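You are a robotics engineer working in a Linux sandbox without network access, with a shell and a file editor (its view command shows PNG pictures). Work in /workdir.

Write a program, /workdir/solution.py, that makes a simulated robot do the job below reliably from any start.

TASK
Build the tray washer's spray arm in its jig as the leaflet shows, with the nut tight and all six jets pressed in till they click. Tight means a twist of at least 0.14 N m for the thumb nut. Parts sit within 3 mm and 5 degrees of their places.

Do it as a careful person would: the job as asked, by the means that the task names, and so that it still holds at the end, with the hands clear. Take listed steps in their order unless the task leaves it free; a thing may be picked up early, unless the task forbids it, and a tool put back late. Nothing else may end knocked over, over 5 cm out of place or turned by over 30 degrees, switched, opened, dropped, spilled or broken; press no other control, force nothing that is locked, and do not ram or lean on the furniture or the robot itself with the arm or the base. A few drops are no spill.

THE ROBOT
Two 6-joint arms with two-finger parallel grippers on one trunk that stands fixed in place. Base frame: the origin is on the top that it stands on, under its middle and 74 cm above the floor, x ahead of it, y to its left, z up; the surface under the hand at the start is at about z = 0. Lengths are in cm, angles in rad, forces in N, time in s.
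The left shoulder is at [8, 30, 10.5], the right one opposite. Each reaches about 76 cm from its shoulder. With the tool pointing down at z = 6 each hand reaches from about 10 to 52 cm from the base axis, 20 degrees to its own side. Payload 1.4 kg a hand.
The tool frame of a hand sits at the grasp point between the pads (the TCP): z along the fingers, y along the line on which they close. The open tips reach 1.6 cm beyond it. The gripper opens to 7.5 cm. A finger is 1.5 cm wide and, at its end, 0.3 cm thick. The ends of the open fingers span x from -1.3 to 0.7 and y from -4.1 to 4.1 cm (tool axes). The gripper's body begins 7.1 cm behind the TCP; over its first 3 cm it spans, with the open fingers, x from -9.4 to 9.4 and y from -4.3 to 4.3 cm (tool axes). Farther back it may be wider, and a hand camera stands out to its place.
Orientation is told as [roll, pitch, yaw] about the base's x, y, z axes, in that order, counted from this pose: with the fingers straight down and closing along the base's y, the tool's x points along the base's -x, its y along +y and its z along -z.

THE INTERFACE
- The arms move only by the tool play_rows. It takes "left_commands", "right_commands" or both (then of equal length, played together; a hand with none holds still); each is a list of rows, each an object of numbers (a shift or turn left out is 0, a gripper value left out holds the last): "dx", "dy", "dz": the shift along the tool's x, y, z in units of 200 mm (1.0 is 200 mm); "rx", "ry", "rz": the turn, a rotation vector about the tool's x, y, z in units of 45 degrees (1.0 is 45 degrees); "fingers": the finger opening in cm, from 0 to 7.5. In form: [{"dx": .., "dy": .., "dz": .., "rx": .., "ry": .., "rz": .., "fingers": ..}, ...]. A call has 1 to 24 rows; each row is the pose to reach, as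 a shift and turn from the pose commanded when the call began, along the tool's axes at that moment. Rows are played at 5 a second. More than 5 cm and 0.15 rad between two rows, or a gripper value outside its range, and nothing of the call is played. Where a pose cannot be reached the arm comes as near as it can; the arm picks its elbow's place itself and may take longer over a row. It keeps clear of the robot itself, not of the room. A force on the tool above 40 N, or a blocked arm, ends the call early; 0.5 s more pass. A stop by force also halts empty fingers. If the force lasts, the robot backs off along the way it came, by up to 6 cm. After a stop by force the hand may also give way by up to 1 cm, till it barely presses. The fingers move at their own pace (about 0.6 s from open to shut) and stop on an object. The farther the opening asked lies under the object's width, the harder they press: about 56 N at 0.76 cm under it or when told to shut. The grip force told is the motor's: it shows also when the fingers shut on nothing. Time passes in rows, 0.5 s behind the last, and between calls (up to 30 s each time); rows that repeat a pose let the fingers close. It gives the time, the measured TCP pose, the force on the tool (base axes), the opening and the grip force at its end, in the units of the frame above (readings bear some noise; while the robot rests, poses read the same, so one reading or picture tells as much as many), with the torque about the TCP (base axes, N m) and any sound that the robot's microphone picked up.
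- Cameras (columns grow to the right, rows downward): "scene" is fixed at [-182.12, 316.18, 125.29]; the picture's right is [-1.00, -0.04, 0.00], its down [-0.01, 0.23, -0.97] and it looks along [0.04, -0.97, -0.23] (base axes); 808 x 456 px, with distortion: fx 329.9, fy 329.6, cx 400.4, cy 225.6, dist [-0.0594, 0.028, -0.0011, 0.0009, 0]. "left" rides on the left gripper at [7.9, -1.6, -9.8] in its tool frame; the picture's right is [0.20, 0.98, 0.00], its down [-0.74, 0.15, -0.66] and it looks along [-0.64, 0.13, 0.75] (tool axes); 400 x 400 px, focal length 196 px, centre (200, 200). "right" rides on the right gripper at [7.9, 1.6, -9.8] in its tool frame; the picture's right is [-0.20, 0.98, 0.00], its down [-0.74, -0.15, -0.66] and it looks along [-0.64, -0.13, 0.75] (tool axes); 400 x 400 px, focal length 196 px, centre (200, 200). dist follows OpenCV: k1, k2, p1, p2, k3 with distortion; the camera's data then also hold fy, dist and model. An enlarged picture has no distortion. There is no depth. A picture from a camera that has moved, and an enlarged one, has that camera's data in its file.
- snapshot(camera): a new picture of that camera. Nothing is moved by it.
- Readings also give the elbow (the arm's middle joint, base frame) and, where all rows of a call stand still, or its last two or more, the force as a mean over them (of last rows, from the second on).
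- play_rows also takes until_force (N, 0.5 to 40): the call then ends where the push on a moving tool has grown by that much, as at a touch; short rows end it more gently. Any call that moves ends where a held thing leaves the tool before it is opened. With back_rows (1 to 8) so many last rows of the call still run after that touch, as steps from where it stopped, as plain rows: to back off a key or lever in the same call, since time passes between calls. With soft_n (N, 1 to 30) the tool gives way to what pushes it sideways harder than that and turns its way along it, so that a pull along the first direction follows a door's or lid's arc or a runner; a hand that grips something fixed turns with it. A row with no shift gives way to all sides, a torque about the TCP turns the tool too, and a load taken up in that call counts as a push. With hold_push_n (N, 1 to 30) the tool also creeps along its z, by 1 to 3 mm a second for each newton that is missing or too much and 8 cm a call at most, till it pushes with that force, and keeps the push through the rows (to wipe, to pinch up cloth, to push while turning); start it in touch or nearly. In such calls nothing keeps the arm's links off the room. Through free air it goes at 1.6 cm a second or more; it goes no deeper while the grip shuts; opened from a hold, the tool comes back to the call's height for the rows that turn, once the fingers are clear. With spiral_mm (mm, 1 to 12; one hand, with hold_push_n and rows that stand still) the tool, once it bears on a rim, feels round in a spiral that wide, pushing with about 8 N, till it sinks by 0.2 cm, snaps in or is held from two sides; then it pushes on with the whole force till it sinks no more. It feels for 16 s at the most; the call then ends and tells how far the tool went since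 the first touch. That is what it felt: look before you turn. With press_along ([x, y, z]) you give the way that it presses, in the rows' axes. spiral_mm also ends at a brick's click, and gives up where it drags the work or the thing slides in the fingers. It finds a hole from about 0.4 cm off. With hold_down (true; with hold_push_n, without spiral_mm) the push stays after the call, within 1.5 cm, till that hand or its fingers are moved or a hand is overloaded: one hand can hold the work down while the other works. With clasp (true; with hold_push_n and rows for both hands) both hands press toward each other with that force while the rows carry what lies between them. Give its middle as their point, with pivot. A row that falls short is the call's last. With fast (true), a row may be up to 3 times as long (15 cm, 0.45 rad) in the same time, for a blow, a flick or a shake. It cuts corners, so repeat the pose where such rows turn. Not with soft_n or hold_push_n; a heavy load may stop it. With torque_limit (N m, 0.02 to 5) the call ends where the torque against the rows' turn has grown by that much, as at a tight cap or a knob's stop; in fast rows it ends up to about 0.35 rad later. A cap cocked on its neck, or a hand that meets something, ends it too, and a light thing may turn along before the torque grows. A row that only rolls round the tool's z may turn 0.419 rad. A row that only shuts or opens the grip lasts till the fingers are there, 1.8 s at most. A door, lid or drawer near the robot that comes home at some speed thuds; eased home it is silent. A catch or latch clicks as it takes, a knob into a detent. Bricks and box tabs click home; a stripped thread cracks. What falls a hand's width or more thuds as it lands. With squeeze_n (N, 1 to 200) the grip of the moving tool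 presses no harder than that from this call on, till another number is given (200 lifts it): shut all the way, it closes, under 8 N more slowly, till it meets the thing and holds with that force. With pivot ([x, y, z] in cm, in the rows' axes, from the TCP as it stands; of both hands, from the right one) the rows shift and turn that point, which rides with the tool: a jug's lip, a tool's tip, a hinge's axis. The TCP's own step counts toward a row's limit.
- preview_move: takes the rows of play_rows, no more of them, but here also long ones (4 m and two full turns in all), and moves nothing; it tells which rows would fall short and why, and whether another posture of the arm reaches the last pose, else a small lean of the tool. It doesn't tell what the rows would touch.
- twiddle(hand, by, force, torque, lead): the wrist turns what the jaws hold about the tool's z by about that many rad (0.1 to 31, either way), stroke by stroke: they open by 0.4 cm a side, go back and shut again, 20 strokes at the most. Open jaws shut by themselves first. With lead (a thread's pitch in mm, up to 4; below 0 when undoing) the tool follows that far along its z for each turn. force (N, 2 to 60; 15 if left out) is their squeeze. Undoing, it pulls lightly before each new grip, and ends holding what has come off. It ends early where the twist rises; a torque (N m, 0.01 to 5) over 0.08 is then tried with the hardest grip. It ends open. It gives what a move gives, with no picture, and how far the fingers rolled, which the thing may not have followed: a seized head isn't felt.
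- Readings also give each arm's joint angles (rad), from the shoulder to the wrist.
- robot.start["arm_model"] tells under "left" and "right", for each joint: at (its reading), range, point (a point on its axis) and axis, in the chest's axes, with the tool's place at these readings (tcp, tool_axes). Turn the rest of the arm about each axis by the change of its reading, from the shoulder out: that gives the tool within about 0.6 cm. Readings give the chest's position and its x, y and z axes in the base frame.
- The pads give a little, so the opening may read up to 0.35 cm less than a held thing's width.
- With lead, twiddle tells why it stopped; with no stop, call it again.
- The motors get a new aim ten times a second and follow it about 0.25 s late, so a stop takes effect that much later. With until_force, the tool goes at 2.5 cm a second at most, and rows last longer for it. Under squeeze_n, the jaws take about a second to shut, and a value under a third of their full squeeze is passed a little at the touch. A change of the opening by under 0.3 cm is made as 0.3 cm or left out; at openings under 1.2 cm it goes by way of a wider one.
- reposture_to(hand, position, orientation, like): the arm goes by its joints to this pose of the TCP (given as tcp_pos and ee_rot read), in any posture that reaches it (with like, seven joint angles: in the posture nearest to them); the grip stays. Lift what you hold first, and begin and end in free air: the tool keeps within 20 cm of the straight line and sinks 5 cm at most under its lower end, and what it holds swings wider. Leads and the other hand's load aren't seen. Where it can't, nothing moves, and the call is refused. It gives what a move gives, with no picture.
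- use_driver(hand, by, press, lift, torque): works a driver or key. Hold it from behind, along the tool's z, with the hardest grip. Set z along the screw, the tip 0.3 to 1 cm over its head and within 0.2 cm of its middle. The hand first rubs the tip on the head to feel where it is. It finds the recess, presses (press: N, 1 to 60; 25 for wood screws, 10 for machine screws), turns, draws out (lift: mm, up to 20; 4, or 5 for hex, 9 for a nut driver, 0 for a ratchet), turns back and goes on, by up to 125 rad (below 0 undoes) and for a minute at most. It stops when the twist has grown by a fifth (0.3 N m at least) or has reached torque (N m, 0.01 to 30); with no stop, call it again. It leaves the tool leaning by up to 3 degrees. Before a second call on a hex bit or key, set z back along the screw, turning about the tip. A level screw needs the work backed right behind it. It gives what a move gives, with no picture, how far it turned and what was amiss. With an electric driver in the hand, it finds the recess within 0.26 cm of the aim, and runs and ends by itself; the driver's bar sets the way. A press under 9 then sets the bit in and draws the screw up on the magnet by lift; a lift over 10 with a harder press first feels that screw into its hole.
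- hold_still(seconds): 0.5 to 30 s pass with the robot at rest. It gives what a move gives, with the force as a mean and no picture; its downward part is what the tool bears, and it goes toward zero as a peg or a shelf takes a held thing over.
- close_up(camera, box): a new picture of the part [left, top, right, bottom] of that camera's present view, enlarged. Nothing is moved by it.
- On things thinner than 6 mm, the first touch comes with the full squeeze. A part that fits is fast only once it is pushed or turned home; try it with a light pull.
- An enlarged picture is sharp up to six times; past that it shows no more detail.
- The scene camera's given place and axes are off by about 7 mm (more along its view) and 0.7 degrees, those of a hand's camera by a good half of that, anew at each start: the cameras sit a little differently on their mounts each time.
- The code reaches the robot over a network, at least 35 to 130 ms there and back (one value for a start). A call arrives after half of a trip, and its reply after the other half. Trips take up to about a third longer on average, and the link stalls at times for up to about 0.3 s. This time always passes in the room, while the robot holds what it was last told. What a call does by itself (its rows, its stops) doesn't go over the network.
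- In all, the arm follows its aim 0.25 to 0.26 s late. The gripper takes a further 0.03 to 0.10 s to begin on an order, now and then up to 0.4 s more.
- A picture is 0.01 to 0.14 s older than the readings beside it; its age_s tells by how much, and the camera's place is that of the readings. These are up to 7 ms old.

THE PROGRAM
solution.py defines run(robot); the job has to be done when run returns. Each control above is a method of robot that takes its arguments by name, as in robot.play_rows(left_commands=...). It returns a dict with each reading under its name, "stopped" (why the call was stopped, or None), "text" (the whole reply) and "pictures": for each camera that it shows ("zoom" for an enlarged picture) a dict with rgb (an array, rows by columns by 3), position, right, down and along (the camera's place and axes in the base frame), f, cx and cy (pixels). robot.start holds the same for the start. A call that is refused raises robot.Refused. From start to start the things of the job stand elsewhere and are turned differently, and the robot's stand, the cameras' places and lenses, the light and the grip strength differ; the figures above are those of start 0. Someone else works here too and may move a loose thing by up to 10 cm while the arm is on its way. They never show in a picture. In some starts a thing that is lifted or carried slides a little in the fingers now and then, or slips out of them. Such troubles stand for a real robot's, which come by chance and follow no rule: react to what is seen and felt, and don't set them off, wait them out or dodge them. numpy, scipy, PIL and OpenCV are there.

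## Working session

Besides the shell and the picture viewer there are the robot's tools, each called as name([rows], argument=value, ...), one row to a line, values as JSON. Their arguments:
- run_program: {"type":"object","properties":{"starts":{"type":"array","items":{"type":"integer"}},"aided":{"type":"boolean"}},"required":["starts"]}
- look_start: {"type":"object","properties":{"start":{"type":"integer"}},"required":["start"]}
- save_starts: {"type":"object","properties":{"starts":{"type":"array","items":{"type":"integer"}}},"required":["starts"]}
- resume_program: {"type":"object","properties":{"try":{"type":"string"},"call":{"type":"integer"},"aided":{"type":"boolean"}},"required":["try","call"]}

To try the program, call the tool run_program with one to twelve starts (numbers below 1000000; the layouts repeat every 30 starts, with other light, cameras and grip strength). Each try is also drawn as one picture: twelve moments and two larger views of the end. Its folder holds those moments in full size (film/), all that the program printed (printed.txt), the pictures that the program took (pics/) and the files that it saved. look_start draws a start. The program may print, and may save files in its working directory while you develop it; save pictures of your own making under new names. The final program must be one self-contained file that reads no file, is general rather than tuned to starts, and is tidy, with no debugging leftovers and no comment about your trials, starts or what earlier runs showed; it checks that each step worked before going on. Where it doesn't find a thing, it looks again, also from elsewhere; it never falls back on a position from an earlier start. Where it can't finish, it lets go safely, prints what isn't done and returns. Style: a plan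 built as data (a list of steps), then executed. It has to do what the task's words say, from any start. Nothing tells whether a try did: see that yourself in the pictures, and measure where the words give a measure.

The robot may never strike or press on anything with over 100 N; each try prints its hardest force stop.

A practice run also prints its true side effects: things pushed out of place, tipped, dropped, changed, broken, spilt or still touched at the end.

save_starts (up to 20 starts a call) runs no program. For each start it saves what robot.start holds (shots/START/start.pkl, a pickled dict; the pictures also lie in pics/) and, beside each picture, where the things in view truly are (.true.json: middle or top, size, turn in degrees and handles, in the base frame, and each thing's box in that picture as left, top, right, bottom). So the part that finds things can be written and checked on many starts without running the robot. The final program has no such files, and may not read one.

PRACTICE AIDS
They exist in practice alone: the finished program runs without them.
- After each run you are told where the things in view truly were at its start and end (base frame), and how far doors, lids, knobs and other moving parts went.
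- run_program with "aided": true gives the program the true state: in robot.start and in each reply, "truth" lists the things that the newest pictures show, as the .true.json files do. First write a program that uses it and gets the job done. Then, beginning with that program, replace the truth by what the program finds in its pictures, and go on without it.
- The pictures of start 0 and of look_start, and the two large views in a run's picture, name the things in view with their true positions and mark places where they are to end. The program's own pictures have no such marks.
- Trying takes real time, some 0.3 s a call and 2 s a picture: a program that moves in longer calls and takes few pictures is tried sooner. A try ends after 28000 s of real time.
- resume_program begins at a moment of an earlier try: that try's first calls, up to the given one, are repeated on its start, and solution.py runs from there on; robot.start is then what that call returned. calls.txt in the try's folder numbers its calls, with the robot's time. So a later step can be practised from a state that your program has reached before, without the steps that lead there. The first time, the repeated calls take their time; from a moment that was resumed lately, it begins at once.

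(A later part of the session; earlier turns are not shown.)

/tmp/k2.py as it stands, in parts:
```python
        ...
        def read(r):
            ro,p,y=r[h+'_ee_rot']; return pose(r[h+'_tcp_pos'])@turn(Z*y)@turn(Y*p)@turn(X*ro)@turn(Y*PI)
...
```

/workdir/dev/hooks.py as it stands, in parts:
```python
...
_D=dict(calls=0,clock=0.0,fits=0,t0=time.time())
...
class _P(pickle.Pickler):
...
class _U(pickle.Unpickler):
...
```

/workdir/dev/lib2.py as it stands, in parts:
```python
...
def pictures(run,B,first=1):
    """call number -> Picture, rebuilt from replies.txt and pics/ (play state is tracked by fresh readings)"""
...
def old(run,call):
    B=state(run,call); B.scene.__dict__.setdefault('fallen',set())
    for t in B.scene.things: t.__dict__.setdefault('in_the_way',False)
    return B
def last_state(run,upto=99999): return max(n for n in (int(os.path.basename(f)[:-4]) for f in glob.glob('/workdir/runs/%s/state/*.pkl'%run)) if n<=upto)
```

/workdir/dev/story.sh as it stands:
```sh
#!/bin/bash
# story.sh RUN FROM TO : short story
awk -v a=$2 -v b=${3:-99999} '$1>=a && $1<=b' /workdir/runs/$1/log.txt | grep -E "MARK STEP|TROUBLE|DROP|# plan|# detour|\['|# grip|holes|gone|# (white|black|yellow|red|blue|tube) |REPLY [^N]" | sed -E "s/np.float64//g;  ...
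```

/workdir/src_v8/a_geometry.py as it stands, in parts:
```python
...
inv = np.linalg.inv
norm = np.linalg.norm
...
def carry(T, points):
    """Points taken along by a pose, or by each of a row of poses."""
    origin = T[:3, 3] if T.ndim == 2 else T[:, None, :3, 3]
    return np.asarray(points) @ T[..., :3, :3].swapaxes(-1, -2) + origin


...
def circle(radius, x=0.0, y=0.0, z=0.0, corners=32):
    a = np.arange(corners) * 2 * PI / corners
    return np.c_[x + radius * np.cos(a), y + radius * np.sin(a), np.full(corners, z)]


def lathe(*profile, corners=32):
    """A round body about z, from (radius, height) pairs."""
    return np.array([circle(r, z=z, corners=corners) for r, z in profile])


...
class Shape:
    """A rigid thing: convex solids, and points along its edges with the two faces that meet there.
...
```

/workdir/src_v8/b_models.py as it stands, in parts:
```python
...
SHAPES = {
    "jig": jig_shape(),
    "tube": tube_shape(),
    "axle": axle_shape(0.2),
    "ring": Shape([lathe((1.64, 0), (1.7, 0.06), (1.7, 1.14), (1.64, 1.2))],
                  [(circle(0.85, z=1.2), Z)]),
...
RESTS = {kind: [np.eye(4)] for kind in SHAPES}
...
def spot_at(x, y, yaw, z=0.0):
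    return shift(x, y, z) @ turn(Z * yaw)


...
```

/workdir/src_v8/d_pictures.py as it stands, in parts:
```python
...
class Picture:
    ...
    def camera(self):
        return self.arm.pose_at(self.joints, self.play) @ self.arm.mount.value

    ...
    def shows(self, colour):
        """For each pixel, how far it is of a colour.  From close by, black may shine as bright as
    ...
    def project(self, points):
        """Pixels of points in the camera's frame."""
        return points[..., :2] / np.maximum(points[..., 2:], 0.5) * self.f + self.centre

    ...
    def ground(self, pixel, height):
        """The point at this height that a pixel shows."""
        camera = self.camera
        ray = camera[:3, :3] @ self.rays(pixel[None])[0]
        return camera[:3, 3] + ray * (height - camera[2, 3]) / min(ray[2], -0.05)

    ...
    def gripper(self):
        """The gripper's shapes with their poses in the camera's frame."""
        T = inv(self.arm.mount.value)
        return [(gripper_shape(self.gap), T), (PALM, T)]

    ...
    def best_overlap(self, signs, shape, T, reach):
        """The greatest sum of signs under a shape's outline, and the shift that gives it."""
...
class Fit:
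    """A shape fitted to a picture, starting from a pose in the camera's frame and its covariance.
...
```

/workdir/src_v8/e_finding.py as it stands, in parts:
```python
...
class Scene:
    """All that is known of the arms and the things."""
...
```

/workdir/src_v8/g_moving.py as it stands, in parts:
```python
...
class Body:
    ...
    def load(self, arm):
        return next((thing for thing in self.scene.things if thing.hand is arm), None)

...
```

View /tmp/m.png

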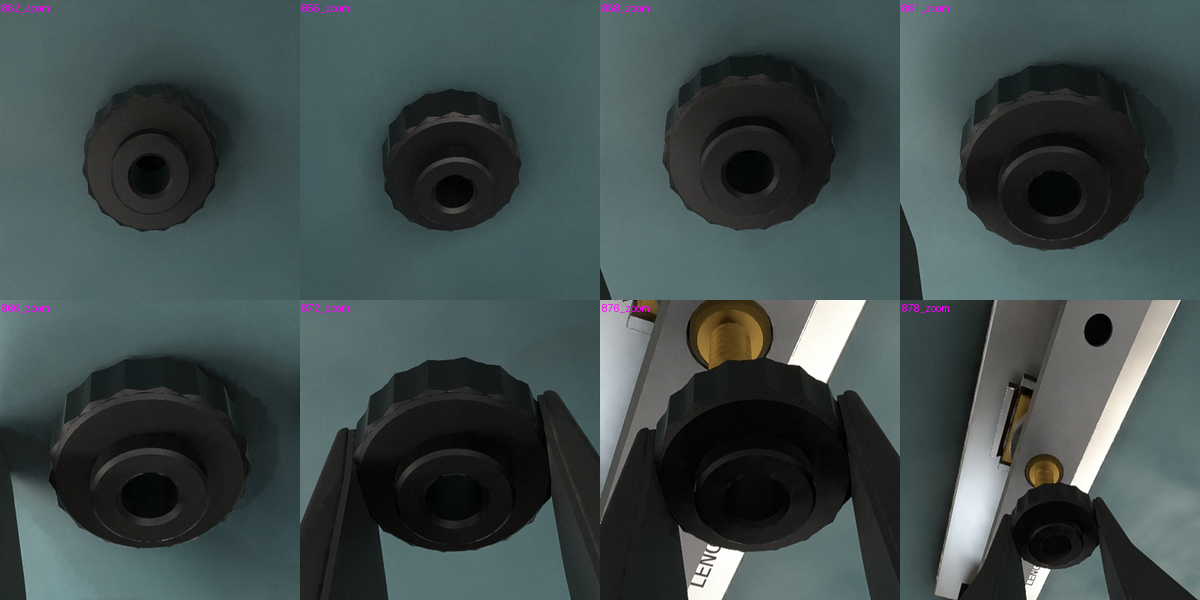

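```bash
cd /workdir && cat src/d_pictures.py | sed -n '/^class Edges/,$p'; sed -n '/^class Shape/,/def distance/p' src/a_geometry.py
```

```text
class Edges:
    """The edges of a shape that should show in a picture, at one pose in the camera's frame."""

    def __init__(self, picture, shape, colour, T, blockers):
        self.picture, self.colour = picture, colour
        index, outline = shape.seen_from(inv(T)[:3, 3])
        points = carry(T, shape.points[index])
        keep = picture.inside(picture.project(points), 3) & (points[:, 2] > 2)
        for other, place in blockers:
            back = inv(place)
            keep[keep] = ~other.hides(carry(back, points[keep]), back[:3, 3], 0.06)
        self.index, self.outline, self.points = index[keep], outline[keep], points[keep]
        self.place(shape, T)

    def place(self, shape, T):
        picture, index, R = self.picture, self.index, T[:3, :3]
        points = self.points = carry(T, shape.points[index])
        self.pixels, self.scale = picture.project(points), picture.f / points[:, 2]
        slope = np.concatenate([np.tile(np.eye(2), (len(index), 1, 1)),
                                -points[:, :2, None] / points[:, 2:, None]], axis=2)
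        slope = self.scale[:, None, None] * slope @ R
        along = (slope @ shape.tangents[index, :, None])[..., 0]
        normals = unit(along[:, ::-1] * [-1, 1])
        out = np.sum(normals * (slope @ shape.outward[index, :, None])[..., 0], axis=1)
        self.normals = normals * np.where(out < 0, -1, 1)[:, None]
        self.lengths = shape.lengths[index] * norm(along, axis=1)
        self.motion = np.concatenate([slope, np.cross(shape.points[index, None], slope)], axis=2)
        self.slopes = (self.normals[:, None] @ self.motion)[:, 0]
        self.weights = np.minimum(self.lengths / 8, 1) * np.where(self.outline, 1, 0.6)

    def fitness(self, level, pixels, inner, outer, some=slice(None)):
        """How well the tones on both sides of some pixels suit the shape's colour."""
        fitness = belongs(inner, self.colour)
        if self.colour in HUES:
            inward = (-0.2 * self.scale[:, None] * self.normals)[some, None]
            deeper = belongs(sample(self.picture.tones(level), pixels + inward), self.colour)
            fitness = np.maximum(fitness, deeper) * (1 - 0.85 * belongs(outer, self.colour))
        return np.where(self.outline[some, None], 0.15 + 0.85 * fitness, 0.7)

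    def sweep(self, doubt):
        """Tries poses along the three main ways of the doubt; gives the best step, its level of
        detail, and steps along the other ways that matter."""
        root = np.linalg.cholesky(doubt + 1e-10 * np.eye(6))
        moves = self.slopes @ root
        spread, ways = np.linalg.eigh(moves.T * self.weights @ moves / self.weights.sum())
        spread, ways = np.sqrt(abs(spread[::-1])), ways[:, ::-1]
        for level in (1, 2, 4, 8):
            counts = np.round(2.5 * spread[:3] / level)
            if np.prod(2 * counts + 1) < 2500 and spread[3] < 2 * level:
                break
        counts = np.minimum(counts, (20, 15, 3))
        grid = np.array(list(itertools.product(*[np.arange(-n, n + 1) for n in counts])))
        grid = grid * np.maximum(level / spread[:3], 2.5 / (counts + 1))
        steps = grid @ (root @ ways[:, :3]).T
        some = slice(None, None, 1 + len(self.index) // 130)
        pixels = self.pixels[some, None] + steps @ self.motion[some].transpose(0, 2, 1)
        across = 1.3 * level * self.normals[some, None]
        inner, outer = (sample(self.picture.tones(level), pixels + s * across) for s in (-1, 1))
        strength = np.tanh(norm(inner - outer, axis=-1) / 0.3)
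        strength *= self.fitness(level, pixels, inner, outer, some)
        weights = self.weights[some] / self.weights[some].sum()
        scores = weights @ strength - 0.008 * np.sum(grid ** 2, axis=1)
        return steps[scores.argmax()], level, 1.6 * (root @ ways).T[2:][spread[2:] > 0.8]

    def search(self, level, reach=4):
        """For each point, the way along its normal to the likeliest edge, and a weight."""
        steps = np.arange(-reach - 2, reach + 3)
        line = self.pixels[:, None] + level * steps[:, None] * self.normals[:, None]
        aside = 1.5 * level * self.normals[:, None, ::-1] * [-1, 1]
        tones = sum(sample(self.picture.tones(level), line + s * aside) for s in (-1, 0, 1)) / 3
        change = norm(tones[:, 2:] - tones[:, :-2], axis=-1)
        before, here, after = change[:, :-2], change[:, 1:-1], change[:, 2:]
        strength = np.tanh(here / 0.2) * (here >= before) * (here > after) * (here > 0.035)
        strength *= self.fitness(level, line[:, 2:-2], tones[:, :-4], tones[:, 4:])
        best = (strength * np.exp(-1.2 * (steps[2:-2] / reach) ** 2)).argmax(1)
        before, here, after, strength = (a[np.arange(len(best)), best]
                                         for a in (before, here, after, strength))
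        between_pixels = 0.5 * (before - after) / np.minimum(before - 2 * here + after, -1e-6)
        return level * (best - reach + np.clip(between_pixels, -0.5, 0.5)), strength


class Fit:
    """A shape fitted to a picture, starting from a pose in the camera's frame and its covariance.

    quality is the share of the expected edges that was found, evidence their length in pixels."""

    def __init__(self, picture, shape, colour, prior, doubt, blockers, start=np.zeros(6)):
        self.pose, self.quality, self.evidence, self.strain = prior @ nudge(start), 0.0, 0.0, 0.0
        edges = Edges(picture, shape, colour, self.pose, blockers)
        self.expected = edges.lengths.sum()
        if self.expected < 30:
            return
        step, first, self.untried = edges.sweep(doubt)
        self.pose = self.pose @ nudge(step)
        stiffness = inv(doubt + 1e-10 * np.eye(6))
        for level in [k for k in (8, 4, 2) if k <= max(first, 2)] + [1, 1]:
            edges = Edges(picture, shape, colour, self.pose, blockers)
            if edges.lengths.sum() < 30:
                return
            for reach in (4, 3):
                ways, strength = edges.search(level, reach)
                J, step, astray = edges.slopes, np.zeros(6), six(inv(prior) @ self.pose)
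                for width in (4, 2, 1.2):
                    misses = ways - J @ step
                    weights = strength * edges.weights / (0.5 * level) ** 2
                    weights = weights / (1 + (misses / (width * level)) ** 2) ** 2
                    self.information = J.T * weights @ J
                    step = np.linalg.solve(self.information + stiffness,
                                           J.T @ (weights * ways) - stiffness @ astray)
                self.pose = self.pose @ nudge(step)
                edges.place(shape, self.pose)
        misses = ways - J @ step
        self.pull = J.T @ (weights * misses)
        found = ramp(strength, 0.1, 0.4) / (1 + (misses / (0.8 + 0.02 * edges.scale)) ** 4)
        self.quality = found @ edges.weights / edges.weights.sum()
        self.evidence = found @ edges.lengths
        self.strain = (astray + step) @ stiffness @ (astray + step)
        self.size = norm(edges.points.std(0))
        self.sight = inv(self.pose) @ np.r_[edges.points.mean(0), 1], inv(self.pose)[:3, 3]

    @classmethod
    def best(cls, *problem):
        """The best of the fits that start from the prior and from poses round it."""
        fits = [cls(*problem)]
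        if fits[0].quality:
            fits += [cls(*problem, sign * step) for step in fits[0].untried for sign in (-1, 1)]
        return max(fits, key=lambda fit: fit.quality - 0.001 * fit.strain)

    def residuals(self):
        """A function of the true pose that is zero if the fit is right, with the model's errors
        allowed for."""
        middle, eye = self.sight[0][:3], self.sight[1]
        ray = (middle - eye) * 0.02 / (1.5 + self.size)
        floor = np.diag([0.015 ** 2] * 3 + [(0.001 + 0.01 / self.size) ** 2] * 3)
        floor[:3, :3] += np.outer(ray, ray)
        lever = np.eye(6)
        lever[:3, 3:] = np.cross(np.eye(3), middle)
        soften = inv(np.eye(6) + self.information @ lever @ floor @ lever.T)
        values, vectors = np.linalg.eigh(soften @ self.information)
        values = np.sqrt(np.maximum(values, 1e-6))
        aim, back = vectors.T @ soften @ self.pull / values, inv(self.pose)
        return lambda T: values * (vectors.T @ six(back @ T)) - aim
class Shape:
    """A rigid thing: convex solids, and points along its edges with the two faces that meet there.

    bodies are arrays of sections; rims are (outline, outward direction) of dark openings, and
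    holes (outline, depth) of those in a thin wall on top; visible tells the points at which an edge
    stands out in pictures.  A crease shows where the cosine between its faces is under blunt; on a
    shiny thing it shows at any slant.  glancing bounds the slopes of view at which a face is too
    narrow to tell its two edges apart."""

    PLAIN, RIM, LIP, SUNK = range(4)    # sorts of edge; the last two bound the dark in a hole

    def __init__(self, bodies, rims=(), holes=(), step=0.15, visible=lambda x, y, z: True,
                 blunt=0.85, shiny=False, glancing=(0, 0)):
        self.solids, self.shiny, self.glancing, edges = [], shiny, glancing, []
        for body in bodies:
            edges += self._edges(body)
            slabs = [np.vstack(pair) for pair in zip(body, body[1:])]
            self.solids += [s for s in slabs if np.linalg.svd(s - s.mean(0))[1][2] > 1e-6]
        for outline, out in rims:
            out = np.tile(np.asarray(out, float), (len(outline), 1))
            edges.append((outline, np.roll(outline, -1, 0), out, out, np.full(len(outline), self.RIM)))
        for outline, depth in holes:
            ahead, up = np.roll(outline, -1, 0), np.tile(Z, (len(outline), 1))
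            wall = unit(2 * outline.mean(0) - outline - ahead)
            edges.append((outline, ahead, up, wall, np.full(len(outline), self.LIP)))
            edges.append((outline - depth * Z, ahead - depth * Z, wall, -up,
                          np.full(len(outline), self.SUNK)))
        a, b, left, right, sort = (np.concatenate(column) for column in zip(*edges))
        count = np.ceil(norm(b - a, axis=1) / step - 0.01).astype(int)
        which = np.repeat(np.arange(len(a)), count)
        part = np.concatenate([(np.arange(n) + 0.5) / n for n in count if n])
        self.points = a[which] + part[:, None] * (b - a)[which]
        self.tangents = unit(b - a)[which]
        self.lengths = norm(b - a, axis=1)[which] / count[which]
        self.left, self.right, self.sort = left[which], right[which], sort[which]
        self.sharp = np.where(self.sort == self.PLAIN, np.sum(self.left * self.right, axis=1) < blunt,
                              self.sort == self.RIM)
        self.outward = unit(self.left + self.right)
        self.visible = visible(*self.points.T)
        planes = [np.unique(ConvexHull(s).equations.round(7), axis=0) for s in self.solids]
        self.planes = np.vstack(planes)
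        self.first = np.cumsum([0] + [len(p) for p in planes[:-1]])
        self.corners = np.vstack(self.solids)
        self.middle = (self.corners.min(0) + self.corners.max(0)) / 2
        self.half = self.corners.max(0) - self.middle
        self.radius = norm(self.corners - self.middle, axis=1).max()

    @staticmethod
    def _edges(body):
        ends = [np.tile(section.mean(0), (1, len(section), 1)) for section in body[[0, -1]]]
        here = np.concatenate([ends[0], body, ends[1]])
        ahead = np.roll(here, -1, 1)
        faces = np.cross(ahead[1:] - here[:-1], here[1:] - ahead[:-1])
        if np.sum(faces * (here[1:] + ahead[:-1])) < 0:
            return Shape._edges(body[:, ::-1])
        faces = unit(faces)
        around = here[1:-1], ahead[1:-1], faces[1:], faces[:-1]
        along = here[1:-2], here[2:-1], np.roll(faces, 1, 1)[1:-1], faces[1:-1]
        return [tuple(part.reshape(-1, 3) for part in edge) + (np.full(edge[0].size // 3, Shape.PLAIN),)
                for edge in (around, along)]

    def distance(self, points):
```

```bash
cd /workdir && grep -H "\['nut" runs/04[12]_*/log.txt runs/03[6-9]_*/log.txt | sed 's/runs.//; s/.log.txt//; s/#  *//' | grep -v "nut0 0.[789].*nut[12] 0.[0-4].*nut[12] 0.[0-4].*nut[12] 0.[0-4]" | awk '{print}' | grep "nut2 0.[5-9]" | cut -c1-120 | head -60
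```

```text
041_start100:257 ['nut0 0.75 0', 'nut1 0.67 75', 'nut2 0.61 0', 'nut1 0.54 270']
041_start51:56 ['nut0 0.75 0', 'nut1 0.53 315', 'nut2 0.52 0', 'nut1 0.50 150']
041_start52:56 ['nut0 0.70 0', 'nut2 0.54 0', 'nut1 0.48 285', 'nut1 0.43 90']
041_start54:56 ['nut0 0.82 0', 'nut2 0.58 0', 'nut1 0.31 105', 'nut1 0.27 285']
041_start55:299 ['nut2 0.50 0', 'nut0 0.45 0', 'nut1 0.42 14', 'nut1 0.39 210']
041_start55:343 ['nut2 0.51 0', 'nut0 0.49 0', 'nut1 0.48 195', 'nut1 0.41 330']
041_start57:56 ['nut0 0.73 0', 'nut2 0.55 0', 'nut1 0.34 195', 'nut1 0.30 239']
041_start58:56 ['nut0 0.68 0', 'nut2 0.52 0', 'nut1 0.42 59', 'nut1 0.36 239']
041_start59:56 ['nut0 0.87 0', 'nut1 0.52 59', 'nut2 0.50 0', 'nut1 0.48 255']
042_start74:408 ['nut0 0.79 0', 'nut2 0.50 0', 'nut1 0.33 285', 'nut1 0.30 119']
042_start74:426 ['nut0 0.81 0', 'nut2 0.58 0', 'nut1 0.57 239', 'nut1 0.53 59']
042_start74:429 ['nut0 0.73 0', 'nut2 0.51 0', 'nut1 0.43 255', 'nut1 0.34 75']
042_start74:432 ['nut0 0.74 0', 'nut2 0.51 0', 'nut1 0.32 210', 'nut1 0.27 300']
042_start75:56 ['nut0 0.84 0', 'nut2 0.50 0', 'nut1 0.38 300', 'nut1 0.35 165']
042_start76:565 ['nut2 0.62 0', 'nut0 0.54 0', 'nut1 0.36 29', 'nut1 0.32 210']
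042_start76:571 ['nut0 0.62 0', 'nut2 0.61 0', 'nut1 0.39 180', 'nut1 0.36 0']
042_start77:56 ['nut0 0.83 0', 'nut1 0.53 150', 'nut1 0.50 330', 'nut2 0.50 0']
042_start77:571 ['nut0 0.70 0', 'nut2 0.70 0', 'nut1 0.61 59', 'nut1 0.60 0']
042_start77:575 ['nut2 0.66 0', 'nut0 0.65 0', 'nut1 0.47 45', 'nut1 0.42 224']
042_start77:579 ['nut2 0.69 0', 'nut0 0.68 0', 'nut1 0.43 224', 'nut1 0.42 45']
042_start78:56 ['nut0 0.75 0', 'nut1 0.53 285', 'nut1 0.51 119', 'nut2 0.50 0']
042_start78:543 ['nut0 0.62 0', 'nut2 0.62 0', 'nut1 0.58 210', 'nut1 0.55 165']
042_start78:548 ['nut2 0.80 0', 'nut0 0.71 0', 'nut1 0.33 90', 'nut1 0.30 270']
042_start78:553 ['nut0 0.74 0', 'nut2 0.70 0', 'nut1 0.31 135', 'nut1 0.27 45']
042_start78:598 ['nut0 0.64 0', 'nut2 0.59 0', 'nut1 0.36 285', 'nut1 0.28 90']
042_start78:602 ['nut0 0.69 0', 'nut2 0.67 0', 'nut1 0.37 239', 'nut1 0.34 59']
042_start79:56 ['nut0 0.76 0', 'nut1 0.58 75', 'nut1 0.56 239', 'nut2 0.50 0']
042_start79:506 ['nut2 0.72 0', 'nut0 0.65 0', 'nut1 0.26 45', 'nut1 0.25 0']
042_start79:509 ['nut2 0.67 0', 'nut0 0.62 0', 'nut1 0.37 45', 'nut1 0.32 0']
042_start79:512 ['nut2 0.61 0', 'nut0 0.55 0', 'nut1 0.42 255', 'nut1 0.40 75']
042_start80:56 ['nut0 0.65 0', 'nut2 0.51 0', 'nut1 0.46 344', 'nut1 0.45 75']
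042_start80:966 ['nut2 0.82 0', 'nut0 0.80 0', 'nut1 0.27 315', 'nut1 0.26 135']
042_start80:969 ['nut0 0.63 0', 'nut2 0.63 0', 'nut1 0.37 150', 'nut1 0.33 195']
042_start80:1010 ['nut2 0.73 0', 'nut0 0.68 0', 'nut1 0.34 135', 'nut1 0.31 315']
042_start80:1013 ['nut2 0.60 0', 'nut0 0.57 0', 'nut1 0.36 195', 'nut1 0.27 0']
042_start81:56 ['nut0 0.79 0', 'nut2 0.59 0', 'nut1 0.50 315', 'nut1 0.48 59']
042_start81:795 ['nut2 0.73 0', 'nut0 0.65 0', 'nut1 0.50 195', 'nut1 0.48 29']
042_start81:798 ['nut2 0.68 0', 'nut0 0.64 0', 'nut1 0.36 224', 'nut1 0.31 180']
042_start81:801 ['nut0 0.68 0', 'nut2 0.65 0', 'nut1 0.30 180', 'nut1 0.27 0']
042_start83:604 ['nut0 0.74 0', 'nut2 0.73 0', 'nut1 0.49 75', 'nut1 0.43 150']
042_start83:607 ['nut0 0.74 0', 'nut2 0.72 0', 'nut1 0.41 270', 'nut1 0.38 90']
042_start83:610 ['nut2 0.70 0', 'nut0 0.67 0', 'nut1 0.28 119', 'nut1 0.25 45']
042_start84:56 ['nut0 0.81 0', 'nut2 0.56 0', 'nut1 0.32 315', 'nut1 0.26 270']
042_start84:614 ['nut2 0.51 0', 'nut0 0.49 0', 'nut1 0.28 224']
042_start84:644 ['nut0 0.63 0', 'nut2 0.58 0', 'nut1 0.56 75', 'nut1 0.50 255']
042_start84:648 ['nut2 0.63 0', 'nut0 0.62 0', 'nut1 0.28 239', 'nut1 0.28 59']
042_start84:653 ['nut2 0.62 0', 'nut0 0.57 0', 'nut1 0.36 239', 'nut1 0.32 59']
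042_start85:56 ['nut0 0.84 0', 'nut2 0.63 0', 'nut1 0.32 195', 'nut1 0.30 14']
042_start85:673 ['nut0 0.79 0', 'nut2 0.50 0', 'nut1 0.29 29', 'nut1 0.29 119']
042_start85:693 ['nut2 0.66 0', 'nut0 0.61 0', 'nut1 0.61 344', 'nut1 0.61 210']
042_start85:697 ['nut2 0.61 0', 'nut0 0.59 0', 'nut1 0.49 315', 'nut1 0.47 135']
042_start85:700 ['nut2 0.64 0', 'nut0 0.61 0', 'nut1 0.41 14', 'nut1 0.37 285']
042_start85:814 ['nut0 0.64 0', 'nut2 0.50 0', 'nut1 0.50 59', 'nut1 0.50 239']
042_start85:817 ['nut0 0.75 0', 'nut2 0.60 0', 'nut1 0.36 29', 'nut1 0.35 285']
037_start41:226 ['nut0 0.80 0', 'nut2 0.52 0', 'nut1 0.49 119', 'nut1 0.44 300']
037_start42:56 ['nut0 0.85 0', 'nut2 0.51 0', 'nut1 0.30 29', 'nut1 0.27 180']
037_start43:56 ['nut0 0.64 0', 'nut2 0.50 0', 'nut1 0.44 105', 'nut1 0.38 270']
038_start40:572 ['nut2 0.76 0', 'nut0 0.76 0', 'nut1 0.43 344', 'nut1 0.41 255']
038_start40:575 ['nut2 0.74 0', 'nut0 0.63 0', 'nut1 0.42 135', 'nut1 0.42 90']
038_start40:579 ['nut2 0.66 0', 'nut0 0.65 0', 'nut1 0.41 165', 'nut1 0.31 330']
```

```bash
cd /workdir && cat > dev/nutset.py <<'E'
# collects close-ups of the loose nut with its true tilt
exec(open('/workdir/dev/lib2.py').read())
import ast
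out=[]
for d in sorted(glob.glob('/workdir/runs/04[12]_*')+glob.glob('/workdir/runs/038_*')):
    run=os.path.basename(d)
    if not os.path.exists(d+'/truth.txt'): continue
    calls=[int(l.split()[0]) for l in open(d+'/log.txt') if "['nut" in l]
    T={}
    for l in open(d+'/truth.txt'):
        n,r=l.split(' ',1)
        if int(n) in calls:
            for t in ast.literal_eval(r):
                if 'nut' in t[0]: T[int(n)]=t
    for c in sorted(set(calls)):
        if c not in T: continue
        try: B=old(run,last_state(run,c))
        except Exception as e: print(run,e); continue
        if B.scene.table is None: continue
        p=pictures(run,B).get(c)
        if p is None or not p.enlarged: continue
        print(run,c,T[c][1:4],flush=True)
        out.append((run,c,T[c]))
pickle.dump(out,open('/workdir/dev/nutset.pkl','wb'))
E
timeout 550 python dev/nutset.py 2>&1 | awk '{printf "%s; ", $0} END{print ""}' | sed 's/04._start//g' | cut -c1-4000
```

```text
038_start40 548 [[36.8, -21.4, 0.8], -9.0, 0]; 038_start40 551 [[36.8, -21.4, 0.8], -9.0, 0]; 038_start40 622 [[39.0, -41.1, 1.5], -37.0, 90]; 038_start40 626 [[39.0, -41.1, 1.5], -37.0, 90]; 038_start40 665 [[40.0, -39.1, 1.5], -120.0, 90]; 038_start40 669 [[40.0, -39.1, 1.5], -120.0, 90]; 038_start40 710 [[40.1, -39.3, 1.5], -120.0, 90]; 038_start40 714 [[40.1, -39.3, 1.5], -120.0, 90]; 038_start40 748 [[37.6, -41.5, 1.5], -149.0, 90]; 038_start40 752 [[37.6, -41.5, 1.5], -149.0, 90]; 038_start40 794 [[36.3, -40.0, 0.8], 75.0, 0]; 038_start40 797 [[36.3, -40.0, 0.8], 75.0, 0]; 038_start46 586 [[11.1, -2.5, 0.8], -22.0, 0]; 038_start46 591 [[11.1, -2.5, 0.8], -22.0, 0]; 038_start46 640 [[3.6, -5.1, 0.8], 138.0, 180]; 038_start46 646 [[3.6, -5.1, 0.8], 138.0, 180]; 038_start46 658 [[3.6, -5.1, 0.8], 138.0,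 180]; 038_start46 663 [[3.6, -5.1, 0.8], 138.0, 180]; 038_start46 683 [[3.8, -4.7, 0.8], 143.0, 180]; 038_start46 688 [[3.8, -4.7, 0.8], 143.0, 180]; 038_start49 407 [[17.1, -2.1, 0.8], -41.0, 0]; 038_start49 410 [[17.1, -2.1, 0.8], -41.0, 0]; 038_start49 439 [[17.1, -2.1, 0.8], -41.0, 0]; 038_start49 444 [[17.1, -2.1, 0.8], -41.0, 0]; 038_start61 591 [[22.2, -59.4, 0.8], -93.0, 0]; 038_start61 594 [[22.2, -59.4, 0.8], -93.0, 0]; 038_start61 623 [[42.1, -44.1, 0.8], -58.0, 0]; 038_start61 627 [[42.1, -44.1, 0.8], -58.0, 0]; 038_start65 566 [[39.3, -2.2, 0.8], -153.0, 0]; 038_start65 569 [[39.3, -2.2, 0.8], -153.0, 0]; 038_start65 577 [[39.3, -2.2, 0.8], -153.0, 0]; 038_start65 581 [[39.3, -2.2, 0.8], -153.0, 0]; 038_start65 588 [[39.3, -2.2, 0.8], -153.0, 0]; 038_start65 591 [[39.3, -2.2, 0.8], -153.0, 0]; 038_start65 618 [[50.3, 13.6, 0.8], -59.0, 0]; 038_start65 621 [[50.3, 13.6, 0.8], -59.0, 0]; 038_start65 644 [[50.3, 13.6, 0.8], -59.0, 0]; 038_start65 649 [[50.3, 13.6, 0.8], -59.0, 0]; 038_start65 678 [[50.3, 13.6, 0.8], -59.0, 0]; 038_start65 683 [[50.3, 13.6, 0.8], -59.0, 0]; 038_start65 722 [[21.4, -1.7, 0.8], -158.0, 0]; 038_start65 726 [[21.4, -1.7, 0.8], -158.0, 0]; 038_start66 495 [[41.5, -28.2, 0.8], 25.0, 0]; 038_start66 498 [[41.5, -28.2, 0.8], 25.0, 0]; 038_start66 573 [[43.7, -27.5, 1.5], 171.0, 90]; 038_start66 577 [[43.7, -27.5, 1.5], 171.0, 90]; 038_start66 614 [[43.5, -27.2, 0.8], -110.0, 0]; 038_start66 617 [[43.5, -27.2, 0.8], -110.0, 0]; 100 254 [[35.3, -13.2, 0.8], -12.0, 0]; 100 261 [[35.3, -13.2, 0.8], -12.0, 0]; 100 266 [[35.3, -13.2, 0.8], -12.0, 0]; 50 59 [[27.3, 0.0, 0.8], 0.0, 0]; 50 62 [[27.3, 0.0, 0.8], 0.0, 0]; 51 248 [[23.6, -68.3, 0.8], 56.0, 0]; 51 251 [[23.6, -68.3, 0.8], 56.0, 0]; 52 291 [[40.6, 2.4, 0.8], 167.0, 0]; 52 297 [[40.6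, 2.4, 0.8], 167.0, 0]; 53 251 [[44.0, -31.0, 0.8], 132.0, 0]; 53 255 [[44.0, -31.0, 0.8], 132.0, 0]; 54 217 [[20.1, -37.6, 0.8], 136.0, 0]; 54 221 [[20.1, -37.6, 0.8], 136.0, 0]; 55 304 [[13.7, -10.6, 0.8], 2.0, 0]; 55 307 [[13.7, -10.6, 0.8], 2.0, 0]; 55 314 [[13.7, -10.6, 0.8], 2.0, 0]; 55 317 [[13.7, -10.6, 0.8], 2.0, 0]; 55 346 [[13.7, -10.6, 0.8], 2.0, 0]; 55 349 [[13.7, -10.6, 0.8], 2.0, 0]; 56 271 [[39.9, -37.2, 0.8], 151.0, 0]; 56 274 [[39.9, -37.2, 0.8], 151.0, 0]; 57 286 [[15.7, -27.6, 0.8], 13.0, 0]; 57 292 [[15.7, -27.6, 0.8], 13.0, 0]; 58 239 [[54.4, -45.6, 0.8], 67.0, 0]; 58 243 [[54.4, -45.6, 0.8], 67.0, 0]; 59 304 [[7.0, -53.0, 0.8], 160.0, 0]; 59 307 [[7.0, -53.0, 0.8], 160.0, 0]; 63 252 [[24.8, 10.8, 0.8], -75.0, 0]; 63 258 [[24.8, 10.8, 0.8], -75.0, 0]; 63 265 [[24.8, 10.8, 0.8], -75.0, 0]; 63 268 [[24.8, 10.8, 0.8], -75.0, 0]; 63 275 [[24.8, 10.8, 0.8], -75.0, 0]; 63 278 [[24.8, 10.8, 0.8], -75.0, 0]; 74 405 [[40.0, -13.5, 0.8], -169.0, 0]; 74 408 [[40.0, -13.5, 0.8], -169.0, 0]; 74 429 [[44.7, -14.4, 0.8], -32.0, 0]; 74 432 [[44.7, -14.4, 0.8], -32.0, 0]; 76 514 [[11.9, -2.6, 0.8], -17.0, 0]; 76 519 [[11.9, -2.6, 0.8], -17.0, 0]; 76 565 [[11.9, -5.0, 0.8], 91.0, 180]; 76 571 [[11.9, -5.0, 0.8], 91.0, 180]; 77 547 [[26.0, -41.7, 0.8], -76.0, 0]; 77 550 [[26.0, -41.7, 0.8], -76.0, 0]; 77 618 [[41.4, -35.8, 1.5], -119.0, 90]; 77 623 [[41.4, 
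```

```bash
cd /workdir && cat > dev/nutset2.py <<'E'
exec(open('/workdir/dev/lib2.py').read())
S=pickle.load(open('/workdir/dev/nutset.pkl','rb')); print(len(S))
out=[]; cache={}
for run,c,t in S:
    if 20<t[3]<160: continue
    key=(run,last_state(run,c))
    if key not in cache:
        B=old(*key); cache={key:(B,pictures(run,B))}
    B,P=cache[key]; p=P[c]
    out.append((run,c,t,p.camera.copy(),p))
    p.levels={}
_D['robot']=None
with open('/workdir/dev/nutset2.pkl','wb') as f: _P(f).dump(out)
print(len(out),sum(o[2][3]>160 for o in out))
E
timeout 550 python dev/nutset2.py; ls -la dev/nutset2.pkl; sed -n '/^class Picture/,/^class Edges/p' src/d_pictures.py | head -90
```

```text
class Picture:
    """A picture of a hand's camera, with the arm's state at that moment."""

    def __init__(self, arm, data):
        self.arm, self.joints, self.gap, self.play = arm, arm.joints, arm.gap, arm.play
        self.rgb, self.f = np.ascontiguousarray(data["rgb"]), data["f"]
        self.centre, self.size = np.array([data["cx"], data["cy"]]) - 0.5, len(self.rgb)
        self.levels, self.enlarged = {}, self.f > 0.6 * self.size

    @property
    def camera(self):
        return self.arm.pose_at(self.joints, self.play) @ self.arm.mount.value

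    def tones(self, level):
        if level not in self.levels:
            logs = np.log(cv2.GaussianBlur(self.rgb.astype(np.float32), (0, 0), 0.65 * level) + 8)
            red, green, blue = cv2.split(logs)
            tones = cv2.merge([(red + green + blue) / 3, red - green, blue - green])
            self.levels[level] = tones - self.arm.cast
        return self.levels[level]

    def table_tones(self):
        tones = self.tones(2)[:self.size // 2].reshape(-1, 3)
        table = (tones[:, 1] < -0.15) & (abs(tones[:, 2]) < 0.2)
        return np.median(tones[table] if table.any() else tones, axis=0)

    def finger_tones(self):
        return np.median(self.tones(2)[self.cover(self.gripper()[:1])], axis=0)

    def shows(self, colour):
        """For each pixel, how far it is of a colour.  From close by, black may shine as bright as
        the table."""
        share = belongs(self.tones(1), colour)
        if colour in ("white", "black"):
            brighter = self.tones(1)[..., 0] - self.table_tones()[0]
            black = (0.35, -0.15) if self.enlarged else (-0.2, -0.45)
            share = share * ramp(brighter, *(black if colour == "black" else (0.2, 0.45)))
            for other in HUES:
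                share = share * (1 - belongs(self.tones(1), other))
        return share

    def project(self, points):
        """Pixels of points in the camera's frame."""
        return points[..., :2] / np.maximum(points[..., 2:], 0.5) * self.f + self.centre

    def rays(self, pixels):
        return np.c_[(pixels - self.centre) / self.f, np.ones(len(pixels))]

    def ground(self, pixel, height):
        """The point at this height that a pixel shows."""
        camera = self.camera
        ray = camera[:3, :3] @ self.rays(pixel[None])[0]
        return camera[:3, 3] + ray * (height - camera[2, 3]) / min(ray[2], -0.05)

    def inside(self, pixels, margin=0):
        return (pixels.min(-1) >= margin) & (pixels.max(-1) <= self.size - 1 - margin)

    def gripper(self):
        """The gripper's shapes with their poses in the camera's frame."""
        T = inv(self.arm.mount.value)
        return [(gripper_shape(self.gap), T), (PALM, T)]

    def cover(self, shapes, grow=0):
        """The pixels that these (shape, pose in the camera's frame) cover."""
        mask = np.zeros((self.size, self.size), np.uint8)
        for shape, T in shapes:
            for solid in shape.solids:
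                corners = carry(T, solid)
                if corners[:, 2].max() > 1:
                    hull = cv2.convexHull(np.round(self.project(corners)).astype(np.int32))
                    cv2.fillConvexPoly(mask, hull, 1)
        return cv2.dilate(mask, np.ones((2 * grow + 1,) * 2)) > 0

    def best_overlap(self, signs, shape, T, reach):
        """The greatest sum of signs under a shape's outline, and the shift that gives it."""
        cover, reach = self.cover([(shape, T)]).astype(np.uint8), int(reach) + 1
        x, y, width, height = cv2.boundingRect(cover)
        if width == 0:
            return 0.0, np.zeros(2)
        window = np.pad(signs, reach)[y:y + height + 2 * reach, x:x + width + 2 * reach]
        sums = cv2.matchTemplate(window, cover[y:y + height, x:x + width].astype(np.float32),
                                 cv2.TM_CCORR)
        _, best, _, step = cv2.minMaxLoc(sums)
        return best, np.array(step, float) - reach

    def room(self):
        """The pixels that show the room and not the gripper."""
        mask = ~self.cover(self.gripper(), 5)
        mask[max(0, int(self.centre[1] + 0.53 * self.f)):] = False
        return maskTraceback (most recent call last):
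  File "/workdir/dev/nutset2.py", line 2, in <module>
    S=pickle.load(open('/workdir/dev/nutset.pkl','rb')); print(len(S))
                  ~~~~^^^^^^^^^^^^^^^^^^^^^^^^^^^^^^^^
FileNotFoundError: [Errno 2] No such file or directory: '/workdir/dev/nutset.pkl'
ls: cannot access 'dev/nutset2.pkl': No such file or directory
```

```bash
cd /workdir && cat > dev/nutset.py <<'E'
# collects close-ups of the loose nut with its true tilt
exec(open('/workdir/dev/lib2.py').read())
import ast
out=[]
for d in sorted(glob.glob('/workdir/runs/04[12]_*')+glob.glob('/workdir/runs/038_*')):
    run=os.path.basename(d)
    if not os.path.exists(d+'/truth.txt'): continue
    calls=[int(l.split()[0]) for l in open(d+'/log.txt') if "['nut" in l]
    T={}
    for l in open(d+'/truth.txt'):
        n,r=l.split(' ',1)
        if int(n) in calls:
            for t in ast.literal_eval(r):
                if 'nut' in t[0] and not 20<t[3]<160: T[int(n)]=t
    if not T: continue
    B=old(run,last_state(run,max(T)))
    if B.scene.table is None: continue
    P=pictures(run,B)
    for c in T:
        if P[c].enlarged: out.append((run,c,T[c],P[c]))
    for a in B.arms: a.view=None
    print(run,len(out),end='; ',flush=True)
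with open('/workdir/dev/nutset.pkl','wb') as f: _P(f).dump(out)
print(len(out),sum(o[2][3]>160 for o in out))
E
timeout 570 python dev/nutset.py 2>&1 | tail -c 600
```

```text
038_start40 4; 038_start43 4; 038_start46 12; 038_start48 12; 038_start49 16; 038_start61 20; 038_start64 20; 038_start65 34; 038_start66 38; 038_start68 38; 041_start100 41; 041_start50 43; 041_start51 45; 041_start52 47; 041_start53 49; 041_start54 51; 041_start55 57; 041_start56 59; 041_start57 61; 041_start58 63; 041_start59 65; 041_start63 71; 042_start74 75; 042_start75 75; 042_start76 79; 042_start77 83; 042_start78 87; 042_start79 93; 042_start80 102; 042_start81 104; 042_start83 110; 042_start84 117; 042_start85 123; 123 22
```

```bash
cd /workdir && cat > dev/nuttest.py <<'E'
exec(open('/workdir/dev/lib2.py').read())
S=_U(open('/workdir/dev/nutset.pkl','rb')).load()
say=lambda *a:0
body=[lathe((0.87, 0), (0.87, 0.53), (1.52, 0.53), (1.52, 1.52), (1.45, 1.6))]
V={'rim':Shape(body,[(circle(0.437, z=1.6, corners=16), Z),(circle(0.437, z=0, corners=16), -Z)]),'old':SHAPES['nut']}
res={k:[] for k in V}
for run,c,t,p in S:
    sc=Scene.__new__(Scene); sc.things=[]; sc.fallen={'nut'}
    spot=np.array(t[1]); 
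    signs=(2*p.shows('black')-1).astype(np.float32); back=inv(p.camera)
    # spot from the picture's middle
    spot=p.ground(np.array([200.,200.]),0.8) if norm(p.project(carry(back,spot))-200)>150 else spot
    for k,sh in V.items():
        q=[]
        for n in (0,2):
            place=spot_at(*spot[:2],0,0)@RESTS['nut'][n]; mid=carry(place,sh.middle); seen=carry(back,mid); s=p.f/norm(seen)
            a,step=p.best_overlap(signs,sh,back@place,2*s); x,y,_=p.ground(p.project(seen)+step,mid[2])-mid+np.r_[spot[:2],0]
            place=spot_at(x,y,0)@RESTS['nut'][n]
            root=np.kron(np.eye(2),place[:3,:3].T)*(0.3,0.3,0.4,0.06,0.06,0.15)
            f=Fit(p,sh,'black',back@place,root@root.T,p.gripper()); q+=[f.quality,f.evidence]
        res[k].append((t[3]>160,*q))
    p.levels={}
for k,r in res.items():
    r=np.array(r); up=r[:,0]==0; ok=np.maximum(r[:,1],r[:,3])>0.5
    print(k,'ratio upright',np.sort((r[:,3]/r[:,1])[up&ok])[-14:],'\n   flipped',np.sort((r[:,3]/r[:,1])[~up&ok]))
    print(k,'evid upright',np.sort((r[:,4]/r[:,2])[up&ok])[-14:],'\n   flipped',np.sort((r[:,4]/r[:,2])[~up&ok]), (~ok).sum())
E
timeout 570 python dev/nuttest.py 2>&1 | tail -12
```

```text
rim ratio upright [0.74 0.75 0.76 0.76 0.79 0.79 0.8  0.81 0.83 0.85 0.88 0.88 0.91 0.98] 
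   flipped [0.97 0.99 1.04 1.04 1.05 1.11 1.11 1.12 1.12 1.14 1.15 1.15 1.19 1.3 ]
rim evid upright [0.69 0.69 0.72 0.73 0.73 0.73 0.74 0.74 0.76 0.76 0.78 0.82 0.82 0.85] 
   flipped [0.82 0.99 1.   1.   1.04 1.06 1.09 1.1  1.12 1.12 1.18 1.18 1.26 1.27] 17
old ratio upright [0.74 0.75 0.75 0.75 0.76 0.76 0.77 0.77 0.78 0.78 0.78 0.81 0.83 0.83] 
   flipped [1.   1.   1.01 1.03 1.05 1.08 1.09 1.09 1.1  1.1  1.13 1.14 1.15 1.3 ]
old evid upright [0.66 0.66 0.67 0.67 0.67 0.68 0.69 0.71 0.71 0.74 0.74 0.76 0.76 0.79] 
   flipped [0.65 0.84 0.86 0.87 0.88 0.89 0.93 0.93 1.   1.03 1.05 1.07 1.11 1.11] 17
```

```bash
cd /workdir && grep -l "not on its thread" runs/*/log.txt; grep -h "# seated" runs/04[12]_*/log.txt runs/039_*/log.txt | sed 's/.*\[//; s/\]//' | awk '{m=$3; if (m<-0.4 || $1>0.5) print}' | head; grep -h TROUBLE runs/039_*/log.txt runs/041_*/log.txt runs/037_*/log.txt | sed -E 's/^[0-9]+ # TROUBLE //' | sort | uniq -c | sort -rn | cut -c1-150 | head -30; bash dev/story.sh 042_start82 100 200 | head -60
```

```text
runs/042_start81/log.txt
 0.01 -0.   -0.45 -0.    0.    0.02
-0.02 -0.01 -0.48  0.    0.   -0.02
-0.01  0.04 -3.18 -0.01  0.   -0.  
-0.05  0.06 -3.16  0.    0.   -0.  
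-0.09  0.08 -3.2   0.    0.   -0.  
-0.09  0.07 -4.38 -0.   -0.    0.  
     10 set the axle into the jig's pocket Trouble('the axle does not go in')
     10 lay the spray tube over the axle Trouble('the tube does not go in')
      8 press a blue jet in Trouble('the blue jet does not go in')
      7 put the thumb nut on Trouble('the nut is not where it seemed to be')
      5 press a blue jet in Trouble('the blue jet is stuck before its seat')
      4 press a blue jet in Trouble('the blue jet is not where it seemed to be')
      4 press a blue jet in Trouble('the blue jet does not sit as it should')
      3 put the bearing ring over the axle Trouble('the ring is not where it seemed to be')
      3 press a blue jet in Trouble('the blue jet is wedged in its seat')
      3 press a blue jet in Trouble('no hand can take the blue jet')
      2 set the axle into the jig's pocket Trouble('the stopper is not where it seemed to be')
      2 put the bearing ring over the axle ValueError('cannot convert float NaN to integer')
      2 press a blue jet in Trouble('the blue jet and its seat do not show')
      2 clear the jig Trouble('the nut is not where it seemed to be')
      1 set the axle into the jig's pocket Trouble('the hand does not get to the axle')
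      1 set the axle into the jig's pocket Trouble('the axle is not where it seemed to be')
      1 set the axle into the jig's pocket Trouble('the axle does not sit as it should')
      1 put the bearing ring over the axle Trouble('the ring does not lie as expected')
      1 push an end stopper in Trouble('the stopper is not where it seemed to be')
      1 push an end stopper in Trouble('the stopper does not lie as expected')
      1 press a red jet in Trouble('the red jet is not where it seemed to be')
      1 press a red jet in Trouble('the arm was stopped on its way')
      1 press a blue jet in Trouble('the hand does not get to the blue jet')
      1 press a blue jet in Trouble('the fingers have missed the blue jet')
      1 press a blue jet in Trouble('the blue jet does not lie as expected')
      1 press a blue jet in Refused('row 1 steps farther than a row can; nothing moved')
      1 lay the spray tube over the axle Trouble('the hand does not get to the tube')
      1 lay the spray tube over the axle Trouble('the arm was stopped on its way')
      1 lay the spray tube over the axle Trouble('a pose is out of reach')
      1 clear the jig Trouble('the arm was stopped on its way')
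100 ['axle0 0.72 75', 'axle0 0.68 0', 'stopper4 0.34 255', 'stopper4 0.33 75']
105 ['axle0 0.88 75', 'axle0 0.82 0', 'stopper4 0.29 344', 'stopper4 0.28 165']
105 plan axle 0 [10.43 -6.81 3.39] home 0.00 direct 0.00
116 grip axle 1.52 1.60 [-0.06 -0.02 -0.11 0. 0. -0. ]
119 DROP axle 5 8
123 T 'let go for practice')
125 ['stopper0 0.41 195', 'stopper3 0.33 195', 'axle1 0.33 210', 'stopper2 0.33 195']
125 yellow [20.4 -3.6 1. ] 0.99 stopper 0.41
125 ['stopper0 0.00 180']
125 yellow [21.2 -6.4 1. ] 0.48 stopper 0.00
128 ['stopper0 0.75 29', 'stopper3 0.56 29', 'stopper2 0.54 224', 'stopper1 0.46 45']
128 yellow [37.2 16. 1. ] 0.35 stopper 0.75
129 ['stopper0 0.84 45', 'stopper3 0.55 45', 'stopper2 0.27 224', 'stopper2 0.26 45']
133 ['stopper0 0.53 239', 'stopper0 0.53 150', 'stopper1 0.49 224', 'stopper2 0.49 224']
133 yellow [-8.4 -58.4 1. ] 0.97 stopper 0.53
134 ['stopper0 0.77 150', 'stopper3 0.66 150', 'stopper2 0.53 150', 'stopper1 0.52 150']
138 ['stopper0 0.40 195', 'stopper0 0.36 300', 'stopper1 0.35 300', 'stopper2 0.35 300']
138 yellow [22.4 -5.2 1. ] 1.0 stopper 0.40
138 ['stopper1 0.37 300', 'stopper2 0.37 300', 'stopper3 0.22 315']
138 yellow [22.8 -6.4 1. ] 0.63 stopper 0.37
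139 ['axle1 0.51 210']
145 ['stopper1 0.00 210']
145 T 'the stopper is not where it seemed to be')
147 ['stopper1 0.00 105']
147 yellow [20. -1.2 1. ] 0.57 stopper 0.00
148 ['axle1 0.64 14', 'stopper0 0.27 210', 'stopper2 0.25 195', 'stopper3 0.18 210']
154 ['stopper0 0.34 195', 'stopper3 0.23 210', 'stopper2 0.21 210', 'stopper1 0.20 210']
154 plan stopper 0 [20.25 -4.64 -1.56] home 0.00 direct inf
154 detour inf None
154 T 'no hand can take the stopper')
154 plan stopper 0 [20.25 -4.64 -1.56] home 0.00 direct inf
154 detour inf None
154 T 'no hand can take the stopper')
154 plan stopper 0 [20.25 -4.64 -1.56] home 0.00 direct inf
154 detour inf None
154 T 'no hand can take the stopper')
154 plan stopper 0 [20.25 -4.64 -1.56] home 0.00 direct inf
154 detour inf None
154 T 'no hand can take the stopper')
157 ['stopper4 0.00 165']
159 gone stopper [20.3 -4.67 -1.57]
159 ['stopper0 0.45 195']
159 yellow [21.2 -5.2 1. ] 0.71 stopper 0.45
159 ['stopper0 0.00 210']
159 yellow [20.4 -2.4 1. ] 0.19 stopper 0.00
160 ['stopper4 0.00 29']
160 plan stopper 4 [19.94 -5.12 -0.94] home 0.00 direct inf
160 detour inf None
160 detour inf None
160 T 'no hand can take the stopper')
160 plan stopper 4 [19.94 -5.12 -0.94] home 0.00 direct inf
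160 detour inf None
160 detour inf None
160 T 'no hand can take the stopper')
160 plan stopper 4 [19.94 -5.12 -0.94] home 0.00 direct inf
160 detour inf None
160 detour inf None
160 T 'no hand can take the stopper')
160 plan stopper 4 [19.94 -5.12 -0.94] home 0.00 direct inf
160 detour inf None
```

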